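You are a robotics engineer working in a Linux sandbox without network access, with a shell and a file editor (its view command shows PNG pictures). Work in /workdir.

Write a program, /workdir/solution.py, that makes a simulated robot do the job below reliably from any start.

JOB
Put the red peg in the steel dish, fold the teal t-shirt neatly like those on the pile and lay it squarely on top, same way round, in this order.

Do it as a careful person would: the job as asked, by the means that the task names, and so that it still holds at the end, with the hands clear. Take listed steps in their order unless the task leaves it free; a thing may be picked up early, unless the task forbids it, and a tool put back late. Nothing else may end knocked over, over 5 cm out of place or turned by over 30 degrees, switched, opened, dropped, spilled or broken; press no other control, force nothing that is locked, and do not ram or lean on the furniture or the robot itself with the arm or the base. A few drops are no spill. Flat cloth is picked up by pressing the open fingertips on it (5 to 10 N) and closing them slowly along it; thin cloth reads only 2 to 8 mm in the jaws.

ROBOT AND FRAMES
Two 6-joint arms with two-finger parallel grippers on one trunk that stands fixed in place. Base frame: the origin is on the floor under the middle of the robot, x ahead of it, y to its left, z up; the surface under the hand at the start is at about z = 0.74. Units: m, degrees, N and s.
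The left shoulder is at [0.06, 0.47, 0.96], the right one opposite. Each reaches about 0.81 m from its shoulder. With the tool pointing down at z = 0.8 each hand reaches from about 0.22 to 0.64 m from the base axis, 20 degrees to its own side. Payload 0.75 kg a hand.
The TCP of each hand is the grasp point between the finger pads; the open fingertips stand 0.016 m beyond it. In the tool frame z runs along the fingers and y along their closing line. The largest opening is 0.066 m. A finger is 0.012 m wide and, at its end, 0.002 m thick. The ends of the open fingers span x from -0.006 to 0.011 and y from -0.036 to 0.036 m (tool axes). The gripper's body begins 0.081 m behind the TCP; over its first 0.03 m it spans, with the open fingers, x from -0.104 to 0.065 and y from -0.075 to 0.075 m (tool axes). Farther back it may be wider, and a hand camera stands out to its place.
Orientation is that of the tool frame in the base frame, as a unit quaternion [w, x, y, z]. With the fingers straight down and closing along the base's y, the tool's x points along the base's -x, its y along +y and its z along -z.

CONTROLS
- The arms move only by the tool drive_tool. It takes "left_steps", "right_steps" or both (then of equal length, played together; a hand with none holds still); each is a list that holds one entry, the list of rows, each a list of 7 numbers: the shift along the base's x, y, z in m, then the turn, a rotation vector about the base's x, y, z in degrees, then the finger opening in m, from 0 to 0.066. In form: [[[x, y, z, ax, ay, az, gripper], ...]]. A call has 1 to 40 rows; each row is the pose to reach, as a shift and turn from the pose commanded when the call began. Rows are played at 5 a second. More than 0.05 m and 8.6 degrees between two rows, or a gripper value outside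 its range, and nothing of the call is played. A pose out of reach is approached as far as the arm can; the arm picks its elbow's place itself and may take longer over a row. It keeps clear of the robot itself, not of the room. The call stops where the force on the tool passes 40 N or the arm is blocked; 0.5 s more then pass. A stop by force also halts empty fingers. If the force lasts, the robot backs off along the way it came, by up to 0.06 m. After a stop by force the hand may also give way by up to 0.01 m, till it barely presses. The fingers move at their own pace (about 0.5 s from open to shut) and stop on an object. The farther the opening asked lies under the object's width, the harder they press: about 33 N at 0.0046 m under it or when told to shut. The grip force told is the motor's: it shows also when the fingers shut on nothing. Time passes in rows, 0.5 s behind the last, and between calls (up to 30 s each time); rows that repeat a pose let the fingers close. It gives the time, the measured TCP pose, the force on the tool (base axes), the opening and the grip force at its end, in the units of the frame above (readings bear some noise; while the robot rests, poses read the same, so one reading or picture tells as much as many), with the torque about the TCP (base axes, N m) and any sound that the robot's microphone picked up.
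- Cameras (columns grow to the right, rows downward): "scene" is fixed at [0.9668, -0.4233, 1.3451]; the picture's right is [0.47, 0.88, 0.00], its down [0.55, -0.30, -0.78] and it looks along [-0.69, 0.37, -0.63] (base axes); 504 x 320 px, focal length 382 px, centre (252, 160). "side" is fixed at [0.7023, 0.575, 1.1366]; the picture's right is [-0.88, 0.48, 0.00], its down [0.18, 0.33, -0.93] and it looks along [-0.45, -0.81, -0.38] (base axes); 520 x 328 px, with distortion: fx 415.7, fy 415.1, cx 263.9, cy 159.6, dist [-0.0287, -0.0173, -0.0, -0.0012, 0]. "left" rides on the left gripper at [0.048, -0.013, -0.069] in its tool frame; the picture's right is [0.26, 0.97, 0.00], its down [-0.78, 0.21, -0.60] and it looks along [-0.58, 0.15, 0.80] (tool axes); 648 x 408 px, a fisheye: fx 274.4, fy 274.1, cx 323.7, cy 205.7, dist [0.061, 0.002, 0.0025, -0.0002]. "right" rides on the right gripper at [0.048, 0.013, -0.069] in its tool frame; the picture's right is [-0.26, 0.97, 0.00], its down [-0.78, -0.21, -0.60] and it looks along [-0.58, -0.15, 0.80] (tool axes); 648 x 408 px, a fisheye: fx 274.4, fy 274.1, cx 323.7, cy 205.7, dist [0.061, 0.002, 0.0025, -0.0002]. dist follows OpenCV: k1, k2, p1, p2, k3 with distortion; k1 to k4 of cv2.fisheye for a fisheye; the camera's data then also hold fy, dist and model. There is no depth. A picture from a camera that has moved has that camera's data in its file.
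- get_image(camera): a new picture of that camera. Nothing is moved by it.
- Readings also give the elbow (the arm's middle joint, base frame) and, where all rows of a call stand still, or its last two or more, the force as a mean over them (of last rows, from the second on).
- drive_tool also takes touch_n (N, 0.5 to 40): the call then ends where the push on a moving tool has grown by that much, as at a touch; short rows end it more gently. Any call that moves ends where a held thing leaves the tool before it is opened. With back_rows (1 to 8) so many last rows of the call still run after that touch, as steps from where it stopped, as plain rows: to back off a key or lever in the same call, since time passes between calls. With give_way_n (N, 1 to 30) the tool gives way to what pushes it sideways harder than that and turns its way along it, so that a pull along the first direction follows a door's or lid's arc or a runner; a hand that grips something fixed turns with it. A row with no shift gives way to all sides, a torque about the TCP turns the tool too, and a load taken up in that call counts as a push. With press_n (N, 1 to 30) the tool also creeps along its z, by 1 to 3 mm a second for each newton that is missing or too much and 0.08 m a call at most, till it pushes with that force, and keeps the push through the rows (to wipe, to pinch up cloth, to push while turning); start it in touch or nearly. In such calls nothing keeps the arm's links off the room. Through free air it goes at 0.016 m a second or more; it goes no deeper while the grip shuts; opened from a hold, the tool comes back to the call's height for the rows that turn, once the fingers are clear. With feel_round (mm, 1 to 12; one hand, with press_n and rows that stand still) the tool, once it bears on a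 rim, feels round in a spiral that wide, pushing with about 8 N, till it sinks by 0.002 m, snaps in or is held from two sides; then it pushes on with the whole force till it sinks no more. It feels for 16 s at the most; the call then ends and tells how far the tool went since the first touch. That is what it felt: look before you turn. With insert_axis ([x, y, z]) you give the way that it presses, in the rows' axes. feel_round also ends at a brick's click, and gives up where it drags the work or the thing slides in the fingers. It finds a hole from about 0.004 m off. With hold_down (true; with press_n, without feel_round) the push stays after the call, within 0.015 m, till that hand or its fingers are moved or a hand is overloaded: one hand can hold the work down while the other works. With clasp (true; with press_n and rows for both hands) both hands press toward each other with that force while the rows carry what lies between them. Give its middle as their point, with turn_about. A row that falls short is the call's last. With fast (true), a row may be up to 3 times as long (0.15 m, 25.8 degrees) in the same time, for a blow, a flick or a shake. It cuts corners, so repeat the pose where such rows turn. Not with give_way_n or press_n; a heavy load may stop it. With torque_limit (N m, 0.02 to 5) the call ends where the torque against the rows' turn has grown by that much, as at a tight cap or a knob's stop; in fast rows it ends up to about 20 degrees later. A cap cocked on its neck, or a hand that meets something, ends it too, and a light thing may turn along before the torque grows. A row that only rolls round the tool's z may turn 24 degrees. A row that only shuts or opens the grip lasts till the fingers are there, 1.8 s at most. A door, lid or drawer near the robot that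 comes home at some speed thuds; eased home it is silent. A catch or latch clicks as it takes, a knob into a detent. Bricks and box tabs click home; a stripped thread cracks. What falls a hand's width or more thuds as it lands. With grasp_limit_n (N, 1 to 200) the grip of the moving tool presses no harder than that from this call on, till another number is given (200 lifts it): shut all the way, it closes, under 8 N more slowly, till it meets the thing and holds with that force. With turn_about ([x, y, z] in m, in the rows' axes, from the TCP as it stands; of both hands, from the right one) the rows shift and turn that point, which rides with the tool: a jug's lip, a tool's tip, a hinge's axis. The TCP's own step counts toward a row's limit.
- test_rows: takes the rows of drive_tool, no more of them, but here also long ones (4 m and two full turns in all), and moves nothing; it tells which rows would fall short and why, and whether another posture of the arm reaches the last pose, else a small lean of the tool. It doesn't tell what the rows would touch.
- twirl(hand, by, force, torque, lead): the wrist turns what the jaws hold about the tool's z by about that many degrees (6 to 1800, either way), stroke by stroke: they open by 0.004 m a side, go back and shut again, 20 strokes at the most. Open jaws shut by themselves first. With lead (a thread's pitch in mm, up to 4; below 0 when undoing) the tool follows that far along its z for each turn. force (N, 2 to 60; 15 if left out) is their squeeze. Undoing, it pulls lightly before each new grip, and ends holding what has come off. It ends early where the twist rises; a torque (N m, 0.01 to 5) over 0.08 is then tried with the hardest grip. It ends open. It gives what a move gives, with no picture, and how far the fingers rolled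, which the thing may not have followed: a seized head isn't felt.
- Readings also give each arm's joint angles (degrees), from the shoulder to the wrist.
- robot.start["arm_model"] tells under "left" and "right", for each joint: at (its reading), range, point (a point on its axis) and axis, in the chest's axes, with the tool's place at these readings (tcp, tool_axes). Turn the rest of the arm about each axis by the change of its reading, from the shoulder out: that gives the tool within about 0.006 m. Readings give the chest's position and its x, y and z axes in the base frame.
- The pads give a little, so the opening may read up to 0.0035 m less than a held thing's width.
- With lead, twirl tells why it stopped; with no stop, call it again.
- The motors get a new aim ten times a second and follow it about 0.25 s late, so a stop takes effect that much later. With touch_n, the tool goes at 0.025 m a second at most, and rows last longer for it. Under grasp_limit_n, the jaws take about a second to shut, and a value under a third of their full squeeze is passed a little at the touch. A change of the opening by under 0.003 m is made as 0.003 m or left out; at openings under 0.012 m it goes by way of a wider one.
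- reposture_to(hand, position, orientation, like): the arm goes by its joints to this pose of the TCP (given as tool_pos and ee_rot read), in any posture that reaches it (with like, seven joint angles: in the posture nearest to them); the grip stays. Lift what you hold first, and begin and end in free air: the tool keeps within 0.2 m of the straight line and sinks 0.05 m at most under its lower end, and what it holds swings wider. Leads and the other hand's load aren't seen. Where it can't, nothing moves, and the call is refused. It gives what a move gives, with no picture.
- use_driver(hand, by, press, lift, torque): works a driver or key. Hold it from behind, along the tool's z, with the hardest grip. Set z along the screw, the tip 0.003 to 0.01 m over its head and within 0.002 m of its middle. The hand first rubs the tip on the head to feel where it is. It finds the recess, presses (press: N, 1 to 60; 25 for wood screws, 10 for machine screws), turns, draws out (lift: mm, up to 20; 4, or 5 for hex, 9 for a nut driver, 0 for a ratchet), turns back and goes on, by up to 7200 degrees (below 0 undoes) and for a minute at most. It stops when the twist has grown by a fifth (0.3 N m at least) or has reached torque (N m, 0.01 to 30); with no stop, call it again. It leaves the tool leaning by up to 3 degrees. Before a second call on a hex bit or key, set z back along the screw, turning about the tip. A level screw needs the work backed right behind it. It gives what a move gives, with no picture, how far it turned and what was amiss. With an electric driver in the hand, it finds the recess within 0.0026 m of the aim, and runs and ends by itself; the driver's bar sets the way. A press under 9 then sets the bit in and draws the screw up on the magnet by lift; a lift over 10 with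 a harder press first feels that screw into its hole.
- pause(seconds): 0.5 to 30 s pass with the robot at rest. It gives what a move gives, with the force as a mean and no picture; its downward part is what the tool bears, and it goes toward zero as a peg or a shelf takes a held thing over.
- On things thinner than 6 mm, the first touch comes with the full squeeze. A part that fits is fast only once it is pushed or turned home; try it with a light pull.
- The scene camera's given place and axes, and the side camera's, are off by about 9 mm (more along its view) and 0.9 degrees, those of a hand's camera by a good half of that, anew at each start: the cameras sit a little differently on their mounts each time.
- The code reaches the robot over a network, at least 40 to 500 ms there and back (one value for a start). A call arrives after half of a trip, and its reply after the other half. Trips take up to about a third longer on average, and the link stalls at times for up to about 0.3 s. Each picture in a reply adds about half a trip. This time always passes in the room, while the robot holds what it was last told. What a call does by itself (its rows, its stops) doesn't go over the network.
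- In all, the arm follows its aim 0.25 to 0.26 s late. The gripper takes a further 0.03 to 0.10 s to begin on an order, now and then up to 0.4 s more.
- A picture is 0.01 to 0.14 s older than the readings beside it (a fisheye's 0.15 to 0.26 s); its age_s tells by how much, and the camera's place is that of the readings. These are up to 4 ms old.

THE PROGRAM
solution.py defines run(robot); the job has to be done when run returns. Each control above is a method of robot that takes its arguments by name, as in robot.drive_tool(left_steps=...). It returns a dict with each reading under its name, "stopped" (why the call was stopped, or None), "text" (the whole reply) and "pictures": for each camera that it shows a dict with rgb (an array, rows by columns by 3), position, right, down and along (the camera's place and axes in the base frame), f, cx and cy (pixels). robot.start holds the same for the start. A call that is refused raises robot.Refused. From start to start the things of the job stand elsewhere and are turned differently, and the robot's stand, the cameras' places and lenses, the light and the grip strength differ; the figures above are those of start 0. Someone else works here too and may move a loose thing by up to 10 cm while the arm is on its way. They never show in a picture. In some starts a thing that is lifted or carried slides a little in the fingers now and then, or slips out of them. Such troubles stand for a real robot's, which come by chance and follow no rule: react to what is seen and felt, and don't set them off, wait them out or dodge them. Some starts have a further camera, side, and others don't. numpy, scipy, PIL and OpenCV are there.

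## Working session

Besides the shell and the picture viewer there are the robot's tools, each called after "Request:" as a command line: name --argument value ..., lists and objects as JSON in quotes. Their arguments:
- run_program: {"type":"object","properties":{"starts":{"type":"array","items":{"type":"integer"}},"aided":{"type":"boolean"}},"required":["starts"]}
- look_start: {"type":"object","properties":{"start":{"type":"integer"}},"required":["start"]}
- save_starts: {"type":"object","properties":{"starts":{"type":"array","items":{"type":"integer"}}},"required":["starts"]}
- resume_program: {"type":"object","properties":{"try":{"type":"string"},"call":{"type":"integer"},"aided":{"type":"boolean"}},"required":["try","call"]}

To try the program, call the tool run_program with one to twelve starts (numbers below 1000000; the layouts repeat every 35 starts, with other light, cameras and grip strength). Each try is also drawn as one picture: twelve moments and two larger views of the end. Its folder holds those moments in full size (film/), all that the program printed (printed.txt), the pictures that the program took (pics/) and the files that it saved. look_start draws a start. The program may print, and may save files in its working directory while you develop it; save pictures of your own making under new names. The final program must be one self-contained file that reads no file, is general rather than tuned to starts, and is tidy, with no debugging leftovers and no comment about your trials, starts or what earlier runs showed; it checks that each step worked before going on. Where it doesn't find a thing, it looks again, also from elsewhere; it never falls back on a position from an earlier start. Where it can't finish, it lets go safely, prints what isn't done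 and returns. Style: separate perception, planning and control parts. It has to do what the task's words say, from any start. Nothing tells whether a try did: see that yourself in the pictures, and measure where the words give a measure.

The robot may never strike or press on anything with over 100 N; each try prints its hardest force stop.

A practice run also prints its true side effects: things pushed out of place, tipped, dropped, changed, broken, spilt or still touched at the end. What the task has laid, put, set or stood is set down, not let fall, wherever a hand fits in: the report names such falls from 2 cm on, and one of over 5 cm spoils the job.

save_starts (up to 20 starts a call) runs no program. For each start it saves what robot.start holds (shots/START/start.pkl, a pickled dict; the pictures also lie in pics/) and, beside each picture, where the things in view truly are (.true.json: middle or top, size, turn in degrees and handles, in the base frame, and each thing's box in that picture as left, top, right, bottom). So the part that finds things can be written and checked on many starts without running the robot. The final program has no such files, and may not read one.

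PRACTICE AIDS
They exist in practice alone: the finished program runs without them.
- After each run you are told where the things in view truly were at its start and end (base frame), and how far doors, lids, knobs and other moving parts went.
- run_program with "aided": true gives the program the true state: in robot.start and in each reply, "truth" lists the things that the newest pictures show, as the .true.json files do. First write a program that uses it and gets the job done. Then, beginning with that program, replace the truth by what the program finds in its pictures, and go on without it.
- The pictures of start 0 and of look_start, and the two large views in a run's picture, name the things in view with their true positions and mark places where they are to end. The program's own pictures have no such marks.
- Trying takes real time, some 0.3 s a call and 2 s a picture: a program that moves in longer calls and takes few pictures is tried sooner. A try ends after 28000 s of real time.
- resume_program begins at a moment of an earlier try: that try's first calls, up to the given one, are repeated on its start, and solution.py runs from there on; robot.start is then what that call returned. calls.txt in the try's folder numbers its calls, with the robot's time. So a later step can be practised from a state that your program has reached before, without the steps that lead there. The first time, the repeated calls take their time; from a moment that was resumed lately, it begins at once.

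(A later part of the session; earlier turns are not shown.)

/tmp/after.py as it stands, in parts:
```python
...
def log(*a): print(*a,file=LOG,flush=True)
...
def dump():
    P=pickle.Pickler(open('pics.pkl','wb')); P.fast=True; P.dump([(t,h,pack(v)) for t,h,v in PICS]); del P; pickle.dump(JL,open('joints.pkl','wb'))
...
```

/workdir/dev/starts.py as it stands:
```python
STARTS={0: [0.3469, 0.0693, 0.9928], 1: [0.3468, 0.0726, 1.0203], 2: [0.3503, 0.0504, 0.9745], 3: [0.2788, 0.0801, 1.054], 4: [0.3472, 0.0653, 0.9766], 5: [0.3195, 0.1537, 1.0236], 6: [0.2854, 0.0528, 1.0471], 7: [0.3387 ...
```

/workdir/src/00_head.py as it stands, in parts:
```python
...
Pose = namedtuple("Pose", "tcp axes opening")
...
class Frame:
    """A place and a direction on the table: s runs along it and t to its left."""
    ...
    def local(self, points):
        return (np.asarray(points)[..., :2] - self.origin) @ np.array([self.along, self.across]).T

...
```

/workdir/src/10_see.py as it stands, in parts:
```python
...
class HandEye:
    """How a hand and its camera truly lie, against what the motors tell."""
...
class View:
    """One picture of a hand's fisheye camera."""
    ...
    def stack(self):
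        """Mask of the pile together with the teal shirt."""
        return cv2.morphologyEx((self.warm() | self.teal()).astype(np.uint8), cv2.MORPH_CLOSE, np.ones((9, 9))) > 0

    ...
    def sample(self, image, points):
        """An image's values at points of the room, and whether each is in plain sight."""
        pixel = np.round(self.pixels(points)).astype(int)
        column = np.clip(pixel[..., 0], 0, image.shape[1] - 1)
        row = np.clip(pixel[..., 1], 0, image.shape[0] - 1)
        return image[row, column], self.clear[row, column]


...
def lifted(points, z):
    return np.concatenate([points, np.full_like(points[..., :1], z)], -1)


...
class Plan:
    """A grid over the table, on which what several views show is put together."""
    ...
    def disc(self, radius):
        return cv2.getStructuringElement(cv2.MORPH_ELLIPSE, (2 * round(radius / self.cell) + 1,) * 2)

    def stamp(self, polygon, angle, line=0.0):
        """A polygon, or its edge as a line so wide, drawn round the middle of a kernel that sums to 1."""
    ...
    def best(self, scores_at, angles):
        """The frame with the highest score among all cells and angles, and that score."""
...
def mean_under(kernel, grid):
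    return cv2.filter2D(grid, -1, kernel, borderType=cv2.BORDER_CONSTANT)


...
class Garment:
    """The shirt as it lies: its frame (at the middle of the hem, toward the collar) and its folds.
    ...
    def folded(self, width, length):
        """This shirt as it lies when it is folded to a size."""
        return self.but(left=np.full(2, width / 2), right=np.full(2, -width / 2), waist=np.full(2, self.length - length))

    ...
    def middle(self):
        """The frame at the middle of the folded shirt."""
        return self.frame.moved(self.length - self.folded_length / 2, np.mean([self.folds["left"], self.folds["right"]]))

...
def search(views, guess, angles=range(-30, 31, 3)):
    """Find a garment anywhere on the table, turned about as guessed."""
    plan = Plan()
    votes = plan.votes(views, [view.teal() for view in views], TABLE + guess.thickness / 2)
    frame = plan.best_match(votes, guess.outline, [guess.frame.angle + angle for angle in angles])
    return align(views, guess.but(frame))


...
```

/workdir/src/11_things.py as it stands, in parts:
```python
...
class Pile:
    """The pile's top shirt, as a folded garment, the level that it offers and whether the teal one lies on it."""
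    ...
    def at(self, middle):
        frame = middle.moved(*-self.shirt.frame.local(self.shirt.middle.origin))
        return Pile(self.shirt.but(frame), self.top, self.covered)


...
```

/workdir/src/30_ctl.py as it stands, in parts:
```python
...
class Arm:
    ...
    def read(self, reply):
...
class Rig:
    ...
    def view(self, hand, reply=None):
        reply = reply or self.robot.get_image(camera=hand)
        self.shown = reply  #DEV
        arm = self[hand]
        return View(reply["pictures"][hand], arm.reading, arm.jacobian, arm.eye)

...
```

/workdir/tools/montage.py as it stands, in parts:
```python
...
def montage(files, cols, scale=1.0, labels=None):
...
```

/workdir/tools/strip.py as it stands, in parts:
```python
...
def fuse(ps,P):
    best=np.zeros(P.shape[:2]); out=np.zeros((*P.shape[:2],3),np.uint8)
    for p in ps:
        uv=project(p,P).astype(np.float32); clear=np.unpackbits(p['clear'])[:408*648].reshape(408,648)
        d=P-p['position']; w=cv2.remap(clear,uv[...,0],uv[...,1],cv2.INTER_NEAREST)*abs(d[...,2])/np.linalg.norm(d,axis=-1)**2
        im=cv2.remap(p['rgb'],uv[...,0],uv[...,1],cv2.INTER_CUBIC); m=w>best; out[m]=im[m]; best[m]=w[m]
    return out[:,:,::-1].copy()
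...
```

```bash
cd /workdir; for k in 47 51 65; do head -1 runs/028_start$k/log.txt; grep -E "EXP|OVERHANG|!!" runs/028_start$k/log.txt | cut -c1-330; done; python3 - <<'EOF'
import pickle,numpy as np,sys
exec(open('/workdir/dev/starts.py').read())
import json
for k in(47,51,65):
    L=open(f'/workdir/runs/028_start{k}/log.txt').read().split('\n'); i=[n for n,l in enumerate(L) if '!!' in l]
    for n in i: print(k,[l for l in L[:n] if l.startswith('==')][-1]); print('\n'.join(x[:150] for x in L[n-3:n+3]))
EOF
```

```text
{}
  !! False stopped in row 2 (right hand): the force on the tool passed its limit at 40 N (the readings are from after the stop); the commanded pose is now the measured one ['stopped in row 2 (right hand): the force on the tool passed its limit at 40 N (the readings are from after the stop); the commanded pose is now the measured
  OVERHANG -0.004 skew -1.0
  EXP first            neck ( 117   -1   0) hem (  81   36   5) (  80  -77   5) slv (  50   48  24) (  60  -36   6) cor ( -99  -72  12) (  98  -99   3) ( 111   90   0) (-101   81  18) top 36 [([0.348, -0.158], -90.0), ([0.356, -0.158], -90.0)]
{}
  !! False stopped in row 4 (right hand): the force on the tool passed its limit at 40 N (the readings are from after the stop); the commanded pose is now the measured one ['stopped in row 4 (right hand): the force on the tool passed its limit at 40 N (the readings are from after the stop); the commanded pose is now the measured
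  OVERHANG 0.0 skew -1.0
  EXP first            neck (  88   12   2) hem (  77   17   4) (  80  -57   5) slv (  22   64  15) (  15  -72  15) cor (-102  -74  19) (  80  -85  15) (  85   92   9) (-101   73  15) top 39 [([0.351, -0.161], -90.0), ([0.359, -0.158], -90.0)]
{'exp': ['c18', 'h9', 'h5', 'p2']}
  !! False stopped in row 5 (right hand): the held thing left the tool; the commanded pose is now the measured one ['stopped in row 5 (right hand): the held thing left the tool; the commanded pose is now the measured one']
  OVERHANG -0.009 skew -1.0
  OVERHANG 0.002 skew -4.8
  EXP first            neck ( 107  -19   2) hem ( 104   82  -1) ( 100  -67   9) slv (  18   -3  13) (  75  -34   7) cor ( -97  -69  18) (  98  -89  15) ( 105  101  13) ( -84   92  12) top 40 [([0.32, -0.164], -82.0), ([0.33, -0.153], -82.0)]
  EXP width 0.0018
  EXP c18 0.025        neck ( 113  -20   1) hem ( 116   81 -11) ( 114  -64   7) slv (  33   -3  13) (  87  -33  11) cor ( -81  -69  16) ( 113  -88  16) ( 121   99   7) ( -68   92  10) top 40 [([0.319, -0.164], -82.0), ([0.329, -0.153], -83.0)]
  EXP h9 0.025         neck ( 121   -2  -9) hem ( 114   84 -14) ( 115  -65   4) slv (  33    1  14) (  91  -27   7) cor ( -80  -66  10) ( 118  -74  16) ( 121  106   3) ( -80   85  18) top 38 [([0.319, -0.164], -82.0), ([0.329, -0.153], -83.0)]
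  EXP h5 0.025         neck ( 123   12 -12) hem ( 112   88 -16) ( 114  -61   4) slv (  33    7  15) (  91  -22   7) cor ( -70  -72  14) ( 112  -73   5) ( 116  122  -6) ( -82   85  16) top 40 [([0.319, -0.157], -79.0), ([0.328, -0.146], -80.0)]
  EXP p2 -0.025        neck ( 121   -1 -13) hem ( 111   89 -17) ( 116  -70   7) slv (  32    3  12) (  93  -24   8) cor ( -72  -74   8) ( 112  -80   4) ( 112  116  -7) ( -72   93  10) top 36 [([0.32, -0.162], -82.0), ([0.33, -0.151], -82.0)]
47 == push
t=199.8 right tip [ 0.326 -0.366  0.745] err [-1. -4.  2.] dR [-0.7  0.4 -0.6] F [ 6.8 -2.1 -9.2] w 0.066
t=201.4 right tip [ 0.339 -0.288  0.75 ] err [13. -3.  8.] dR [-0.1 -1.4 -1.3] F [-6.9 -9.8 15.8] w 0.066
t=202.5 right tip [ 0.337 -0.273  0.75 ] err [0. 0. 0.] dR [0. 0. 0.] F [ 5.4  2.2 -1.5] w 0.066
  !! False stopped in row 2 (right hand): the force on the tool passed its limit at 40 N (the readings are from after the stop); the commanded pose is
t=203.5 right tip [ 0.327 -0.257  0.742] err [ 3. -2. -1.] dR [-0.   0.2 -1.2] F [-7.4 -5.3  6.7] w 0.066
t=204.2 right tip [ 0.321 -0.266  0.74 ] err [-3. -1. -3.] dR [0.1 0.4 0.6] F [10.9  8.6 -5.7] w 0.066
51 == push
t=213.5 right tip [ 0.34  -0.394  0.744] err [-1. -3.  2.] dR [-0.6  0.3 -0.8] F [12.1 -3.1 -7.7] w 0.066
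t=215.3 right tip [ 0.334 -0.316  0.745] err [ 1. -2.  3.] dR [-0.3 -0.3 -0.8] F [-4.8 -4.   0.8] w 0.066
t=216.9 right tip [ 0.333 -0.273  0.742] err [0. 0. 0.] dR [0. 0. 0.] F [-1.4  0.7 -2.7] w 0.0659
  !! False stopped in row 4 (right hand): the force on the tool passed its limit at 40 N (the readings are from after the stop); the commanded pose is
t=218.1 right tip [ 0.329 -0.251  0.743] err [4. 2. 1.] dR [ 0.3 -0.1 -1. ] F [-7.5 -6.7  6.6] w 0.066
t=219.0 right tip [ 0.324 -0.261  0.742] err [-2.  2. -0.] dR [ 0.   0.3 -0.7] F [ 9.7 12.6 -3.3] w 0.0658
65 == near pinch
  truth {'centre': [0.487, 0.121, 0.743], 'top_z': 0.756, 'own_corners': [[0.595, -0.142, 0.742], [0.296, -0.062, 0.749], [0.283, 0.257, 0.743], [0.75
t=77.7 left tip [0.366 0.217 0.812] err [0. 0. 0.] dR [0. 0. 0.] F [ 8.2 -5.   1.5] w 0.0052
t=77.7 right tip [ 0.339 -0.047  0.77 ] err [0. 0. 0.] dR [0. 0. 0.] F [ 1.   0.9 -0.4] w 0.0
  !! False stopped in row 5 (right hand): the held thing left the tool; the commanded pose is now the measured one ['stopped in row 5 (right hand): th
  SLIPPED
t=79.2 left tip [0.308 0.234 0.776] err [-3.  2. -1.] dR [-0.1 -0.4 -0.3] F [ 2.1 -1.5  5.5] w 0.0052
```

```bash
cd /workdir; cat tools/geo.py | head -40; cat > tools/necks.py <<'EOF'
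import sys,pickle,re,glob,os; sys.path.insert(0,'tools')
import numpy as np
out=[]
for d in sorted(glob.glob('runs/02[2-9]_start*')):
    if not os.path.exists(d+'/log.txt'): continue
    L=open(d+'/log.txt').read().split('\n')
    E={(x:=eval(l[6:]))['name']:x for l in L if l.startswith('  END')}
    if 'teal t-shirt' not in E: continue
    i=L.index('== on pile'); m=[re.search(r'pile \(\(\[(.*?)\], (\S+)\), array\(\[(.*?)\]',l) for l in L[:i] if 'THINGS' in l][-1]
    A=pickle.load(open(d+'/pics.pkl','rb'))
    out.append(dict(name=d[5:].replace('_start','/'),E=E,c=np.array(eval(m[1])),a=float(m[2]),size=np.array(eval(m[3])),
        top=[p for t,k,p in A if t=='on pile' and k=='right'],lay={k:p for t,k,p in A if t=='laying' and k!='scene'},
        over=[l for l in L if 'OVERHANG' in l]))
    del A
pickle.dump(out,open('viz/necks.pkl','wb')); print(len(out),[o['name'] for o in out])
EOF
python3 tools/necks.py
cat > /tmp/n1.py <<'EOF'
import sys,pickle; sys.path.insert(0,'/workdir/tools')
from geo import *; from montage import montage; from strip import fuse
D=pickle.load(open('/workdir/viz/necks.pkl','rb')); ims=[];labs=[]
for o in D[-18:]:
    a=np.radians(o['a']); c=o['c']; R=np.array([[np.cos(a),np.sin(a)],[-np.sin(a),np.cos(a)]]); n=R@(np.array(o['E']['teal t-shirt']['neck'][:2])-c)
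    S,T=np.meshgrid(np.arange(.15,0,-.001),np.arange(.125,-.125,-.001),indexing='ij')
    P=np.stack([c[0]+S*np.cos(a)-T*np.sin(a),c[1]+S*np.sin(a)+T*np.cos(a),np.full_like(S,o['size'][2]+0.012)],-1)
    for p in o['top'][-2:]:
        im=fuse([p],P); im=np.clip(im*(150/np.percentile(im[60:,80:170,1],60)),0,255).astype(np.uint8)
        cv2.circle(im,(int((.125-n[1])*1e3),int((.15-n[0])*1e3)),2,(0,0,255),-1); ims.append(im); labs.append(o['name'])
cv2.imwrite('/workdir/viz/m1.png',montage(ims,6,1.05,labs))
EOF
python3 /tmp/n1.py
```

```text
import numpy as np, cv2, json
def load_pic(png):
    d=json.load(open(png[:-4]+'.json'))
    for k in ('position','right','down','along'): d[k]=np.array(d[k],float)
    d['rgb']=cv2.imread(png)[:,:,::-1].copy()
    return d
def project(p,P):
    P=np.asarray(P,float)
    q=P-p['position']
    x,y,z=q@p['right'],q@p['down'],q@p['along']
    fx=p['f']; fy=p.get('fy',fx)
    if p.get('model')=='fisheye':
        r=np.hypot(x,y); th=np.arctan2(r,z); k=p['dist']
        td=th*(1+k[0]*th**2+k[1]*th**4+k[2]*th**6+k[3]*th**8)
        s=td/np.maximum(r,1e-9); u=x*s; v=y*s
    else:
        z=np.where(z>1e-3,z,1e-3)
        u=x/z; v=y/z
        if 'dist' in p:
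            k1,k2,p1,p2,k3=p['dist']; r2=np.minimum(u*u+v*v,1.5)
            s=1+k1*r2+k2*r2**2+k3*r2**3
            u,v=u*s+2*p1*u*v+p2*(r2+2*u*u), v*s+p1*(r2+2*v*v)+2*p2*u*v
    return np.stack([u*fx+p['cx'],v*fy+p['cy']],-1)
def topview(p,z=0.742,x0=0.1,x1=0.85,y0=-0.65,y1=0.55,res=0.001):
    xs=np.arange(x1,x0,-res); ys=np.arange(y1,y0,-res)
    X,Y=np.meshgrid(xs,ys,indexing='ij')
    uv=project(p,np.stack([X,Y,np.full_like(X,z)],-1)).astype(np.float32)
    return cv2.remap(p['rgb'],uv[...,0],uv[...,1],cv2.INTER_CUBIC)
def rays(p,uv):
    uv=np.asarray(uv,float); fx=p['f']; fy=p.get('fy',fx)
    a=(uv[...,0]-p['cx'])/fx; b=(uv[...,1]-p['cy'])/fy
    if p.get('model')=='fisheye':
        td=np.hypot(a,b); th=td.copy(); k=p['dist']
        for _ in range(8): th=td/(1+k[0]*th**2+k[1]*th**4+k[2]*th**6+k[3]*th**8)
        s=np.sin(th)/np.maximum(td,1e-9); d=np.stack([a*s,b*s,np.cos(th)],-1)
    else:
        u,v=a,b
        if 'dist' in p:
            k1,k2,p1,p2,k3=p['dist']
            for _ in range(8):
52 ['022/0', '022/1', '022/10', '022/11', '022/3', '022/4', '022/5', '022/6', '022/7', '022/8', '022/9', '023/0', '023/1', '023/10', '023/11', '023/2', '023/4', '023/5', '023/6', '023/7', '023/8', '023/9', '024/12', '024/13', '024/14', '024/15', '024/16', '024/17', '024/18', '024/19', '024/20', '024/21', '024/22', '024/23', '025/0', '025/24', '025/25', '025/26', '025/27', '025/28', '025/29', '025/30', '025/31', '025/32', '025/33', '025/34', '027/36', '027/62', '027/64', '028/47', '028/51', '028/65']
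```

View /workdir/viz/m1.png

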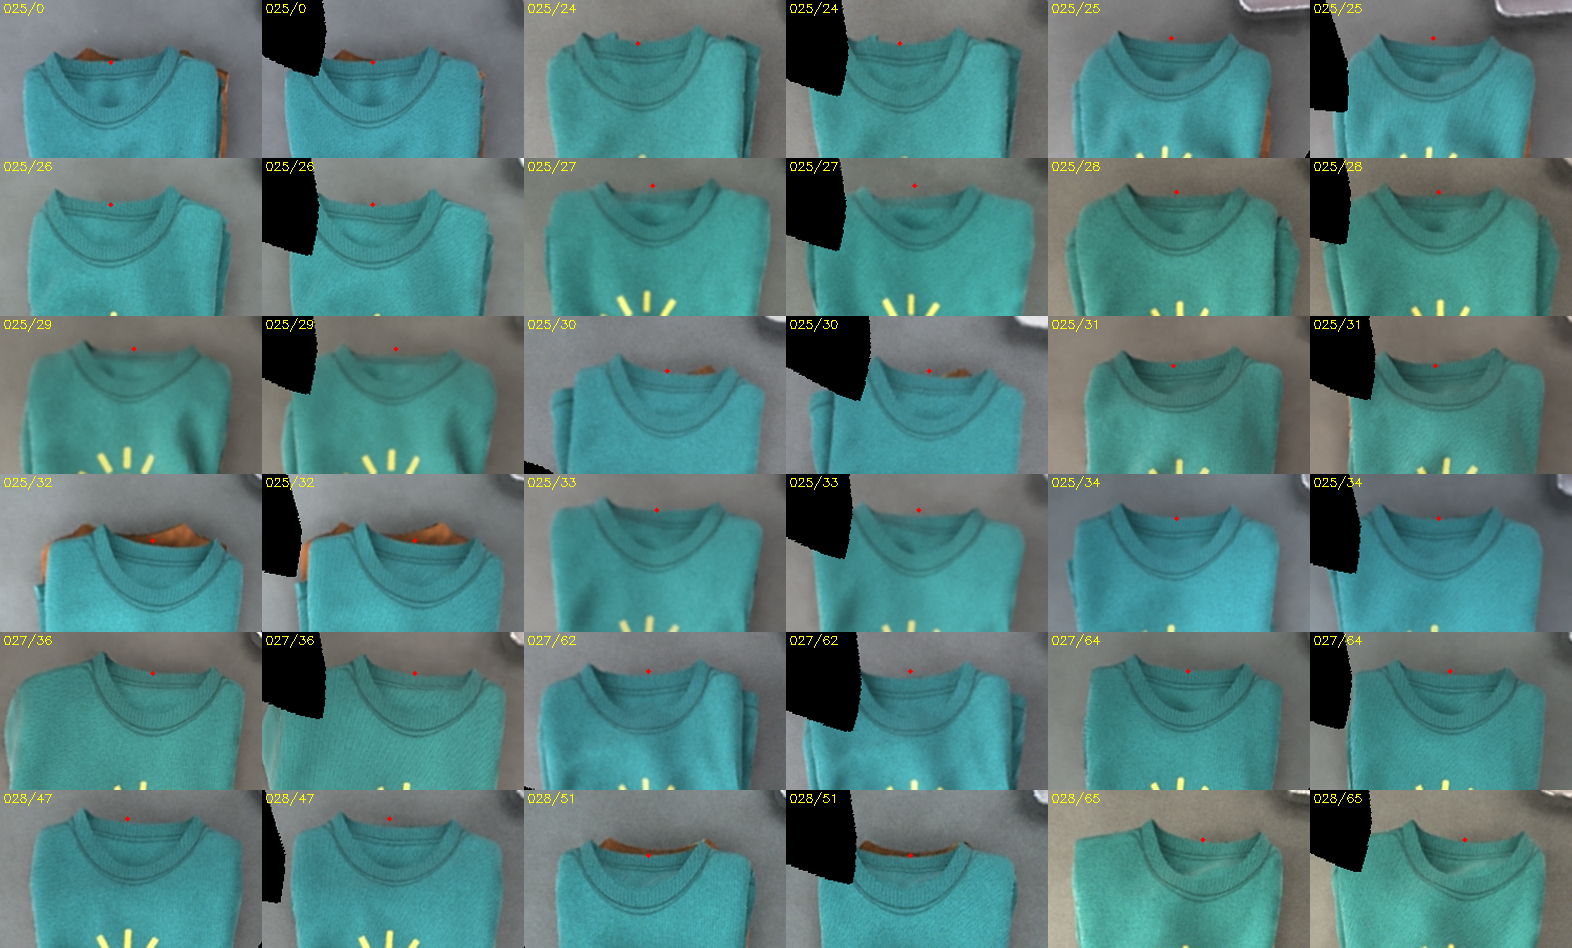

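```bash
cd /workdir; cat > /tmp/n2.py <<'EOF'
import sys,pickle,re; sys.path.insert(0,'/workdir/tools')
src=''.join(l for f in('00_head','10_see','11_things') for l in open(f'/workdir/src/{f}.py') if '#DEV' not in l); exec(src)
def unpack(p):
    r=p['raw']; v=View.__new__(View); v.rgb=p['rgb']; v.reading=Pose(*r['reading']); v.jacobian=r['jacobian']; v.eye=HandEye(); v.eye.values=r['values']; v.eye.mount=r['mount']
    v.focal=np.array([p['f'],p['fy']]); v.centre=np.array([p['cx'],p['cy']]); v.distortion=p['dist']; v.lens=r['lens']; v.lens_axes=r['lens_axes']
    v.colour=cv2.GaussianBlur(v.rgb.astype(np.float32),(0,0),0.8); v._clear=None; return v
D=pickle.load(open('/workdir/viz/necks.pkl','rb'))
def pile_of(o):
    g=Garment(Frame((0,0),0),1.0).folded(*o['size'][:2]); return Pile(g,o['size'][2]).at(Frame(o['c'],o['a']))
def collar(view,pile,depth=0.055,half=0.06,pw=2.3,line=0.004):
    plan = Plan(pile.shirt.middle, (-0.02, 0.16), (-0.13, 0.13), 0.0013)
    points = lifted(plan.points, pile.top + 0.012)
    light = cv2.GaussianBlur(np.log(view.sample(view.colour[..., 1], points)[0] + 10), (0, 0), 0.8)
    teal,seen=view.sample(view.teal(), points)
    inside = cv2.erode((teal&seen).astype(np.uint8), plan.disc(0.004))
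    dark = np.minimum(cv2.morphologyEx(light, cv2.MORPH_BLACKHAT, plan.disc(0.005)),0.12) * inside
    t=np.linspace(-1,1,21)*0.92; arc=np.c_[depth*np.abs(t)**pw,half*t]; arc=np.r_[arc,arc[-2:0:-1]]
    fr,sc=plan.best(lambda a:mean_under(plan.stamp(arc,a,line),dark),pile.shirt.middle.angle+np.arange(-12,13,4))
    return pile.shirt.middle.local(fr(depth,0)),sc/dark[inside>0].mean()
if __name__=='__main__':
  V=[(o,unpack(o['top'][0]),pile_of(o)) for o in D]
  for kw in (dict(),dict(depth=0.045),dict(half=0.066),dict(pw=2.8),dict(line=0.003),dict(depth=0.05,half=0.063,pw=2.6)):
    R=[]
    for o,v,p in V:
        n=p.shirt.middle.local(o['E']['teal t-shirt']['neck']); c,sc=collar(v,p,**kw); R.append([*(c-n)*1e3,sc])
    R=np.array(R); print(kw,'median',np.median(R,0).round(1),'sd',R.std(0).round(1),'min score',R[:,2].min().round(1),[(V[i][0]['name'],R[i].round(1).tolist()) for i in np.where(abs(R[:,1])>7)[0]])
EOF
python3 /tmp/n2.py
```

```text
{} median [ 2.6 -2.5  3.8] sd [7.9 8.1 0.6] min score 2.7 [('022/0', [8.3, 14.0, 3.1]), ('022/10', [6.4, -10.5, 4.2]), ('022/11', [7.9, -10.8, 4.3]), ('022/3', [10.6, -12.2, 3.8]), ('022/6', [11.2, -14.5, 3.6]), ('022/7', [12.0, -10.8, 3.9]), ('023/0', [13.2, -13.1, 4.6]), ('023/1', [6.9, 10.1, 4.0]), ('023/2', [-3.6, -19.7, 3.7]), ('023/4', [-2.1, -13.4, 4.2]), ('023/7', [13.0, -15.1, 3.8]), ('023/8', [28.4, 9.1, 3.2]), ('024/14', [7.9, -13.5, 2.9]), ('024/16', [16.1, -7.5, 2.7]), ('024/18', [10.3, 12.9, 3.9]), ('024/20', [19.0, -9.2, 3.6]), ('024/22', [-3.0, -8.9, 3.4]), ('025/25', [8.4, -11.8, 3.8]), ('025/26', [2.7, 8.8, 3.7]), ('025/31', [19.5, -15.8, 4.7]), ('025/32', [-0.2, -18.3, 3.9]), ('027/62', [5.2, -7.5, 3.2]), ('028/51', [3.2, 8.0, 4.4]), ('028/65', [7.0, -13.7, 5.0])]
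{'depth': 0.045} median [-9.   1.3  4.5] sd [6.  5.2 0.7] min score 3.0 [('022/7', [6.8, -9.4, 4.4]), ('022/8', [-1.5, 9.6, 5.6]), ('023/11', [-13.7, 11.0, 4.7]), ('023/8', [-1.1, 7.8, 3.6]), ('024/18', [-4.5, 7.5, 5.0]), ('024/20', [1.5, 8.7, 4.3]), ('024/22', [-10.8, -10.4, 4.0]), ('025/0', [-10.9, 7.0, 5.6]), ('025/31', [11.2, -14.9, 4.5]), ('028/51', [-4.1, 9.4, 5.4])]
{'half': 0.066} median [ 1.1 -0.1  4.7] sd [6.  4.8 0.8] min score 3.0 [('022/7', [16.8, -10.8, 3.9]), ('022/8', [8.5, 7.5, 5.6]), ('023/11', [-3.2, 8.8, 4.7]), ('023/8', [8.7, 7.8, 3.7]), ('024/22', [-0.4, -8.9, 3.8]), ('025/31', [21.3, -16.9, 4.0]), ('028/51', [6.2, 7.9, 5.6])]
{'pw': 2.8} median [ 1.2 -0.8  4.1] sd [7.4 6.7 0.6] min score 2.7 [('022/11', [11.4, -10.7, 4.6]), ('022/3', [14.5, -12.2, 3.7]), ('022/7', [16.1, -10.6, 4.2]), ('023/0', [15.6, -13.0, 4.4]), ('023/11', [-3.9, 8.9, 4.2]), ('023/2', [1.2, -19.6, 3.9]), ('023/8', [21.7, 19.6, 3.1]), ('024/22', [-0.5, -8.8, 3.6]), ('025/31', [21.2, -15.7, 4.3]), ('028/51', [6.2, 7.9, 4.9]), ('028/65', [10.9, -13.7, 4.8])]
{'line': 0.003} median [ 2.6 -4.1  4.3] sd [7.7 7.9 0.7] min score 3.4 [('022/10', [6.4, -10.5, 4.7]), ('022/11', [7.5, -10.7, 4.6]), ('022/3', [10.7, -12.3, 4.3]), ('022/6', [9.5, -13.1, 4.1]), ('022/7', [12.1, -10.9, 4.3]), ('023/0', [13.2, -13.1, 5.3]), ('023/2', [-3.5, -19.7, 4.0]), ('023/4', [-2.1, -13.4, 4.7]), ('023/7', [11.5, -14.9, 4.4]), ('023/8', [26.9, 10.4, 3.7]), ('024/14', [7.9, -13.5, 3.4]), ('024/15', [15.2, -11.2, 4.3]), ('024/16', [16.7, -7.6, 3.4]), ('024/17', [10.6, 9.5, 4.0]), ('024/18', [6.4, 9.0, 4.6]), ('024/20', [19.0, -9.2, 4.3]), ('024/21', [16.1, -14.1, 4.2]), ('024/22', [-3.0, -8.9, 3.7]), ('025/25', [8.2, -11.9, 4.4]), ('025/31', [18.6, -15.7, 5.5]), ('025/32', [-6.3, -10.6, 4.6]), ('027/64', [12.0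, -13.2, 5.1]), ('028/51', [6.2, 11.8, 4.8]), ('028/65', [7.0, -13.7, 5.7])]
{'depth': 0.05, 'half': 0.063, 'pw': 2.6} median [-2.7  0.1  4.6] sd [6.1 4.9 0.7] min score 3.3 [('022/7', [13.5, -10.5, 4.2]), ('022/8', [4.8, 7.1, 5.7]), ('023/11', [-7.5, 9.9, 4.7]), ('023/8', [5.1, 7.4, 3.8]), ('024/22', [-4.2, -9.3, 3.9]), ('025/31', [18.8, -17.3, 3.9]), ('028/51', [2.6, 8.2, 5.6])]
```

```bash
cd /workdir; cat > /tmp/n3.py <<'EOF'
import sys; sys.path.insert(0,'/tmp')
from n2 import *
from geo import project; from montage import montage; from strip import fuse
def out_by(view,pile,side,z=0.008,s=(0.03,0.085)):
    plan=Plan(pile.shirt.middle,s,(-0.16,0.16),0.002)
    teal,seen=view.sample(view.teal(),lifted(plan.points,pile.top+z))
    T=plan.local[...,1]*side; e=[]
    for t,hit,ok in zip(T,teal&seen,seen):
        if hit.any():
            m=t[hit].max()
            if ok[(t>m)&(t<m+0.008)].all(): e.append(m)
    return (np.median(e)-pile.shirt.width/2)*1e3 if len(e)>3 else np.nan
R=[];ims=[];labs=[]
for o in D:
    if len(o['lay'])<2: continue
    p=pile_of(o); l,r,t=unpack(o['lay']['left']),unpack(o['lay']['right']),unpack(o['top'][0])
    R.append([out_by(l,p,1),out_by(t,p,1),out_by(r,p,-1),out_by(t,p,-1),p.shirt.middle.local(o['E']['teal t-shirt']['neck'])[1]*1e3]); print(o['name'],np.round(R[-1]),end=' | ')
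R=np.array(R); print(); print(np.nanmean(R,0),np.nanstd(R[:,0]-R[:,1]),np.nanstd(R[:,2]-R[:,3]),np.isnan(R).sum(0))
for o in D[-12:]:
    a=np.radians(o['a']); c=o['c']
    S,T=np.meshgrid(np.arange(.15,-.1,-.001),np.arange(.15,-.15,-.001),indexing='ij')
    P=np.stack([c[0]+S*np.cos(a)-T*np.sin(a),c[1]+S*np.sin(a)+T*np.cos(a),np.full_like(S,o['size'][2]+0.008)],-1)
    for k in('left','right'): ims.append(fuse([o['lay'][k]],P)); labs.append(o['name']+k)
cv2.imwrite('/workdir/viz/m1.png',montage(ims,8,0.65,labs))
EOF
sleep 1; python3 /tmp/n3.py
```

```text
022/0 [nan 14. 22. 24. 20.] | 022/1 [ nan  19.  nan  20. -62.] | 022/10 [ nan  23. -17. -13.  16.] | 022/11 [ nan  -0.  17.  27. -35.] | 022/3 [ nan  13.  13.  15. -27.] | 022/4 [nan 16.  5. 19.  2.] | 022/5 [nan 20. 10. 12.  9.] | 022/6 [ nan  19.   9.  23. -31.] | 022/7 [ nan  -5. -11.   3.  -6.] | 022/8 [ nan  18. -10.  -4.  12.] | 022/9 [ nan  17. -12.  -4.   9.] | 023/0 [nan 15.  6. 12. -1.] | 023/1 [ nan  17.   6.  14. -10.] | 023/10 [nan 13.  1.  8. -1.] | 023/11 [ nan   4.  -2.   7. -10.] | 023/2 [nan 12.  9. 15. -5.] | 023/4 [nan 20. -3. 13. -7.] | 023/5 [nan 18. -2.  2. 15.] | 023/6 [nan 11.  1.  7.  1.] | 023/7 [ nan  -5.   5.  16. -10.] | 023/8 [nan  8.  6. 12. 16.] | 023/9 [nan 21. 12. 14. 18.] | 024/12 [nan 25. -2.  2. 37.] | 024/13 [ nan  15.  10.  11. -27.] | 024/14 [nan  6. 12. 20. 35.] | 024/15 [ nan  14.  -0.   7. -19.] | 024/16 [ nan  18.  -9.   3. -18.] | 024/17 [nan  5.  0. 14. 11.] | 024/18 [nan 14. -0.  2. -6.] | 024/19 [ nan   7.   4.   8. -20.] | 024/20 [ nan  14.  -8.   2. -10.] | 024/21 [nan  9. -5.  3. -4.] | 024/22 [nan  0. 12. 22.  1.] | 024/23 [ nan  -1.  10.  20. -25.] | 025/0 [nan 15. -6. -6. 19.] | 025/24 [nan 15.  0.  5. 16.] | 025/25 [nan 15. -8. -5.  8.] | 025/26 [nan 10. -1.  5.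 20.] | 025/27 [nan 16.  4. 16.  2.] | 025/28 [nan 16. nan 21.  3.] | 025/29 [nan 11. -2.  0. -2.] | 025/30 [ nan   8.   1.  11. -12.] | 025/31 [-6. -2. -0.  4.  5.] | 025/32 [ nan  -9.   7.  16. -21.] | 025/33 [nan  8. -3.  5. -1.] | 025/34 [nan 17. -9.  3.  2.] | 027/36 [ 29.  29.   9.  15. -20.] | 027/62 [nan 25. 12.  8.  6.] | 027/64 [nan  3. -2.  6. -9.] | 028/47 [nan  6. -4. 16.  3.] | 028/51 [nan  8.  2.  6.  6.] | 028/65 [ nan  11.   0.   6. -23.] | 
[11.5        11.60576923  2.01        9.625      -2.42654505] 2.0000000000000018 4.54471121194736 [50  0  2  0  0]
```

View /workdir/viz/m1.png

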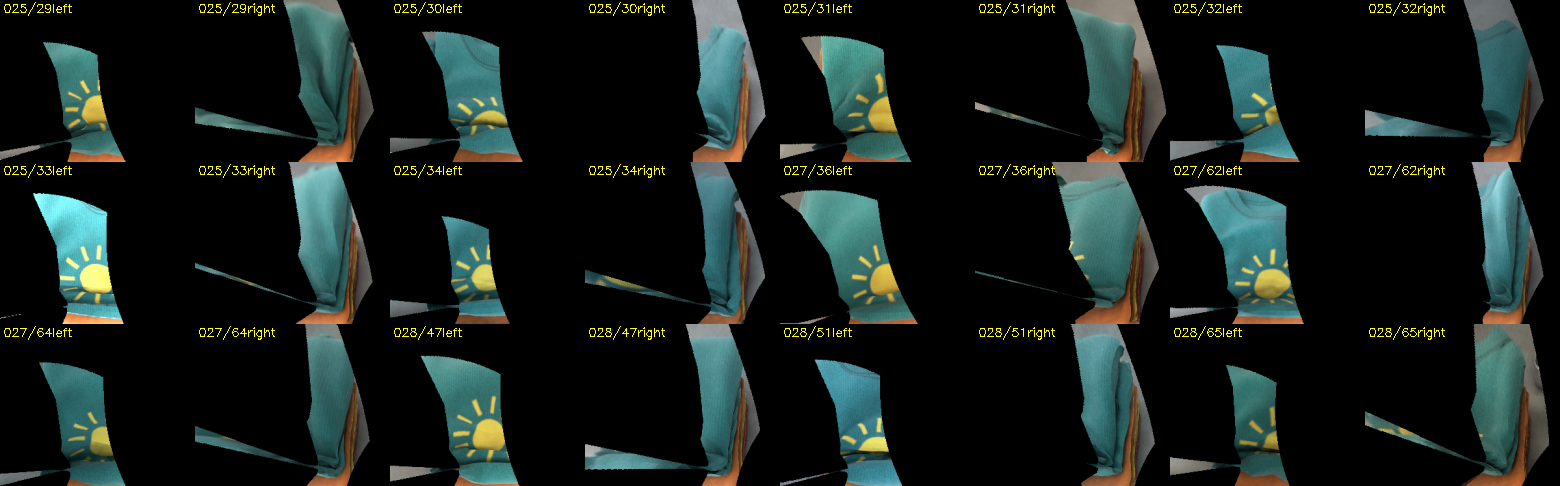

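```bash
cd /workdir; ls; wc -l src/*.py; cat tools/final.sh tools/mk.sh
```

```text
dev
final_v1.py
pics
queue
runs
shots
solution.py
src
src_old11
src_old13
src_old14
src_old18
src_old19
src_old20
src_old21
src_old22
src_old24
src_old25
src_old9
start0
tools
viz
  167 src/00_head.py
  370 src/10_see.py
  117 src/11_things.py
  329 src/20_plan.py
  185 src/30_ctl.py
  460 src/40_job.py
 1628 total
#!/bin/bash
cd /workdir; cat src/[0-4]*.py | grep -v '#DEV' > solution.py
#!/bin/bash
cd /workdir; cat src/[0-4]*.py dev/starts.py dev/dbg.py "$@" > solution.py
```

```bash
cd /workdir; cat /tmp/n2.py; echo ------; cat /tmp/n3.py; echo -----; cat dev/exp.py; echo ----; cat dev/var.py
```

```text
import sys,pickle,re; sys.path.insert(0,'/workdir/tools')
src=''.join(l for f in('00_head','10_see','11_things') for l in open(f'/workdir/src/{f}.py') if '#DEV' not in l); exec(src)
def unpack(p):
    r=p['raw']; v=View.__new__(View); v.rgb=p['rgb']; v.reading=Pose(*r['reading']); v.jacobian=r['jacobian']; v.eye=HandEye(); v.eye.values=r['values']; v.eye.mount=r['mount']
    v.focal=np.array([p['f'],p['fy']]); v.centre=np.array([p['cx'],p['cy']]); v.distortion=p['dist']; v.lens=r['lens']; v.lens_axes=r['lens_axes']
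    v.colour=cv2.GaussianBlur(v.rgb.astype(np.float32),(0,0),0.8); v._clear=None; return v
D=pickle.load(open('/workdir/viz/necks.pkl','rb'))
def pile_of(o):
    g=Garment(Frame((0,0),0),1.0).folded(*o['size'][:2]); return Pile(g,o['size'][2]).at(Frame(o['c'],o['a']))
def collar(view,pile,depth=0.055,half=0.06,pw=2.3,line=0.004):
    plan = Plan(pile.shirt.middle, (-0.02, 0.16), (-0.13, 0.13), 0.0013)
    points = lifted(plan.points, pile.top + 0.012)
    light = cv2.GaussianBlur(np.log(view.sample(view.colour[..., 1], points)[0] + 10), (0, 0), 0.8)
    teal,seen=view.sample(view.teal(), points)
    inside = cv2.erode((teal&seen).astype(np.uint8), plan.disc(0.004))
    dark = np.minimum(cv2.morphologyEx(light, cv2.MORPH_BLACKHAT, plan.disc(0.005)),0.12) * inside
    t=np.linspace(-1,1,21)*0.92; arc=np.c_[depth*np.abs(t)**pw,half*t]; arc=np.r_[arc,arc[-2:0:-1]]
    fr,sc=plan.best(lambda a:mean_under(plan.stamp(arc,a,line),dark),pile.shirt.middle.angle+np.arange(-12,13,4))
    return pile.shirt.middle.local(fr(depth,0)),sc/dark[inside>0].mean()
if __name__=='__main__':
  V=[(o,unpack(o['top'][0]),pile_of(o)) for o in D]
  for kw in (dict(),dict(depth=0.045),dict(half=0.066),dict(pw=2.8),dict(line=0.003),dict(depth=0.05,half=0.063,pw=2.6)):
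    R=[]
    for o,v,p in V:
        n=p.shirt.middle.local(o['E']['teal t-shirt']['neck']); c,sc=collar(v,p,**kw); R.append([*(c-n)*1e3,sc])
    R=np.array(R); print(kw,'median',np.median(R,0).round(1),'sd',R.std(0).round(1),'min score',R[:,2].min().round(1),[(V[i][0]['name'],R[i].round(1).tolist()) for i in np.where(abs(R[:,1])>7)[0]])
------
import sys; sys.path.insert(0,'/tmp')
from n2 import *
from geo import project; from montage import montage; from strip import fuse
def out_by(view,pile,side,z=0.008,s=(0.03,0.085)):
    plan=Plan(pile.shirt.middle,s,(-0.16,0.16),0.002)
    teal,seen=view.sample(view.teal(),lifted(plan.points,pile.top+z))
    T=plan.local[...,1]*side; e=[]
    for t,hit,ok in zip(T,teal&seen,seen):
        if hit.any():
            m=t[hit].max()
            if ok[(t>m)&(t<m+0.008)].all(): e.append(m)
    return (np.median(e)-pile.shirt.width/2)*1e3 if len(e)>3 else np.nan
R=[];ims=[];labs=[]
for o in D:
    if len(o['lay'])<2: continue
    p=pile_of(o); l,r,t=unpack(o['lay']['left']),unpack(o['lay']['right']),unpack(o['top'][0])
    R.append([out_by(l,p,1),out_by(t,p,1),out_by(r,p,-1),out_by(t,p,-1),p.shirt.middle.local(o['E']['teal t-shirt']['neck'])[1]*1e3]); print(o['name'],np.round(R[-1]),end=' | ')
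R=np.array(R); print(); print(np.nanmean(R,0),np.nanstd(R[:,0]-R[:,1]),np.nanstd(R[:,2]-R[:,3]),np.isnan(R).sum(0))
for o in D[-12:]:
    a=np.radians(o['a']); c=o['c']
    S,T=np.meshgrid(np.arange(.15,-.1,-.001),np.arange(.15,-.15,-.001),indexing='ij')
    P=np.stack([c[0]+S*np.cos(a)-T*np.sin(a),c[1]+S*np.sin(a)+T*np.cos(a),np.full_like(S,o['size'][2]+0.008)],-1)
    for k in('left','right'): ims.append(fuse([o['lay'][k]],P)); labs.append(o['name']+k)
cv2.imwrite('/workdir/viz/m1.png',montage(ims,8,0.65,labs))
-----
def _state(j,label):
    rig=j.rig; tag('exp '+label); rig.look({"right": look_pose("right", j.pile.shirt.middle.origin + [0.03, 0], 0, 0.3)})
    E={t['name']:t for t in rig.shown.get('truth',[]) if 'shirt' in t['name']}
    if 'teal t-shirt' not in E: return 0
    o=E.get('folded orange t-shirt'); F=Frame(o['centre'],o['yaw']+90) if o else j.pile.shirt.middle; t=E['teal t-shirt']
    f=lambda p:'(%4.0f %4.0f %3.0f)'%(*F.local(p)*1e3,p[2]*1e3-802)
    C=sorted(t['corners'],key=lambda p:bearing(F.local(p)))
    log('  EXP',label.ljust(16),'neck',f(t['neck']),'hem',*map(f,t['own_corners'][:2]),'slv',*map(f,t['own_corners'][2:]),'cor',*map(f,C),'top',round(t['top_z']*1e3-802),[(E[k]['centre'][:2],E[k]['yaw']) for k in E if 'teal' not in k and 'yellow' not in k])
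    return F.local(t['neck'])
def _nudge(j,kind,neck,shift):
    rig=j.rig; F=j.pile.shirt.middle; level=j.pile.top-0.015-TABLE; tag('nudge')
    pose=lambda s,t,h,o,yaw=0:reaching_pose("right",F(s,t),level+h,tool_axes(F.angle+yaw),o)
    ts=np.linspace(neck[1]*0.8,neck[1]*0.8+shift,6)
    if kind[0]=='p':
        path=[pose(0.055,t,0.012,0.05) for t in ts]
        rig.go({"right":raised(path[0],0.06)}); rig.press_along({"right":path},float(kind[1:])); rig.rise(["right"],0.06)
    elif kind[0]=='h':
        path=[pose(0.055,t,float(kind[1:])/1e3,0.05) for t in ts]
        rig.go({"right":raised(path[0],0.06)}); rig.move({"right":raised(path[0],0.025)}); rig.move({"right":path[0]},step=0.01,trust=0.0)
        rig.move({"right":path},trust=0.0); rig.rise(["right"],0.06)
    elif kind[0]=='c':
        s0=neck[0]-float(kind[1:])/1e3
        path=[pose(s0+o/2,neck[1],0.004,o,90) for o in np.linspace(0.036,0,7)]
        rig.go({"right":raised(path[0],0.06)}); rig.press_along({"right":path},4)
        log('  EXP width',rig["right"].reading.opening)
        rig.move({"right":[pose(s0,neck[1],0.025,0,90),pose(s0,neck[1]+shift,0.025,0,90),pose(s0+0.004,neck[1]+shift,0.012,0,90)]},step=0.01)
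        rig.move({"right":[pose(s0+0.004,neck[1]+shift,0.012,0.016,90)]*3+[pose(s0+0.02,neck[1]+shift,0.012,0.016,90)]}); rig.rise(["right"],0.06)
_lay=Job.lay_on_pile
def _lay2(j):
    _lay(j); neck=_state(j,'first')
    for kind in V.get('exp',[]):
        if np.ndim(neck)==0: neck=np.array([0.105,0])
        shift=-0.025 if neck[1]>0 else 0.025
        _nudge(j,kind,neck,shift); neck=_state(j,f'{kind} {shift}')
Job.lay_on_pile=_lay2
----
VAR={12:dict(exp=['h12','h8','h4','p3','c18']),16:dict(exp=['p2','h6','p5','c25']),30:dict(exp=['c18','h9','h5','p2'])}
```

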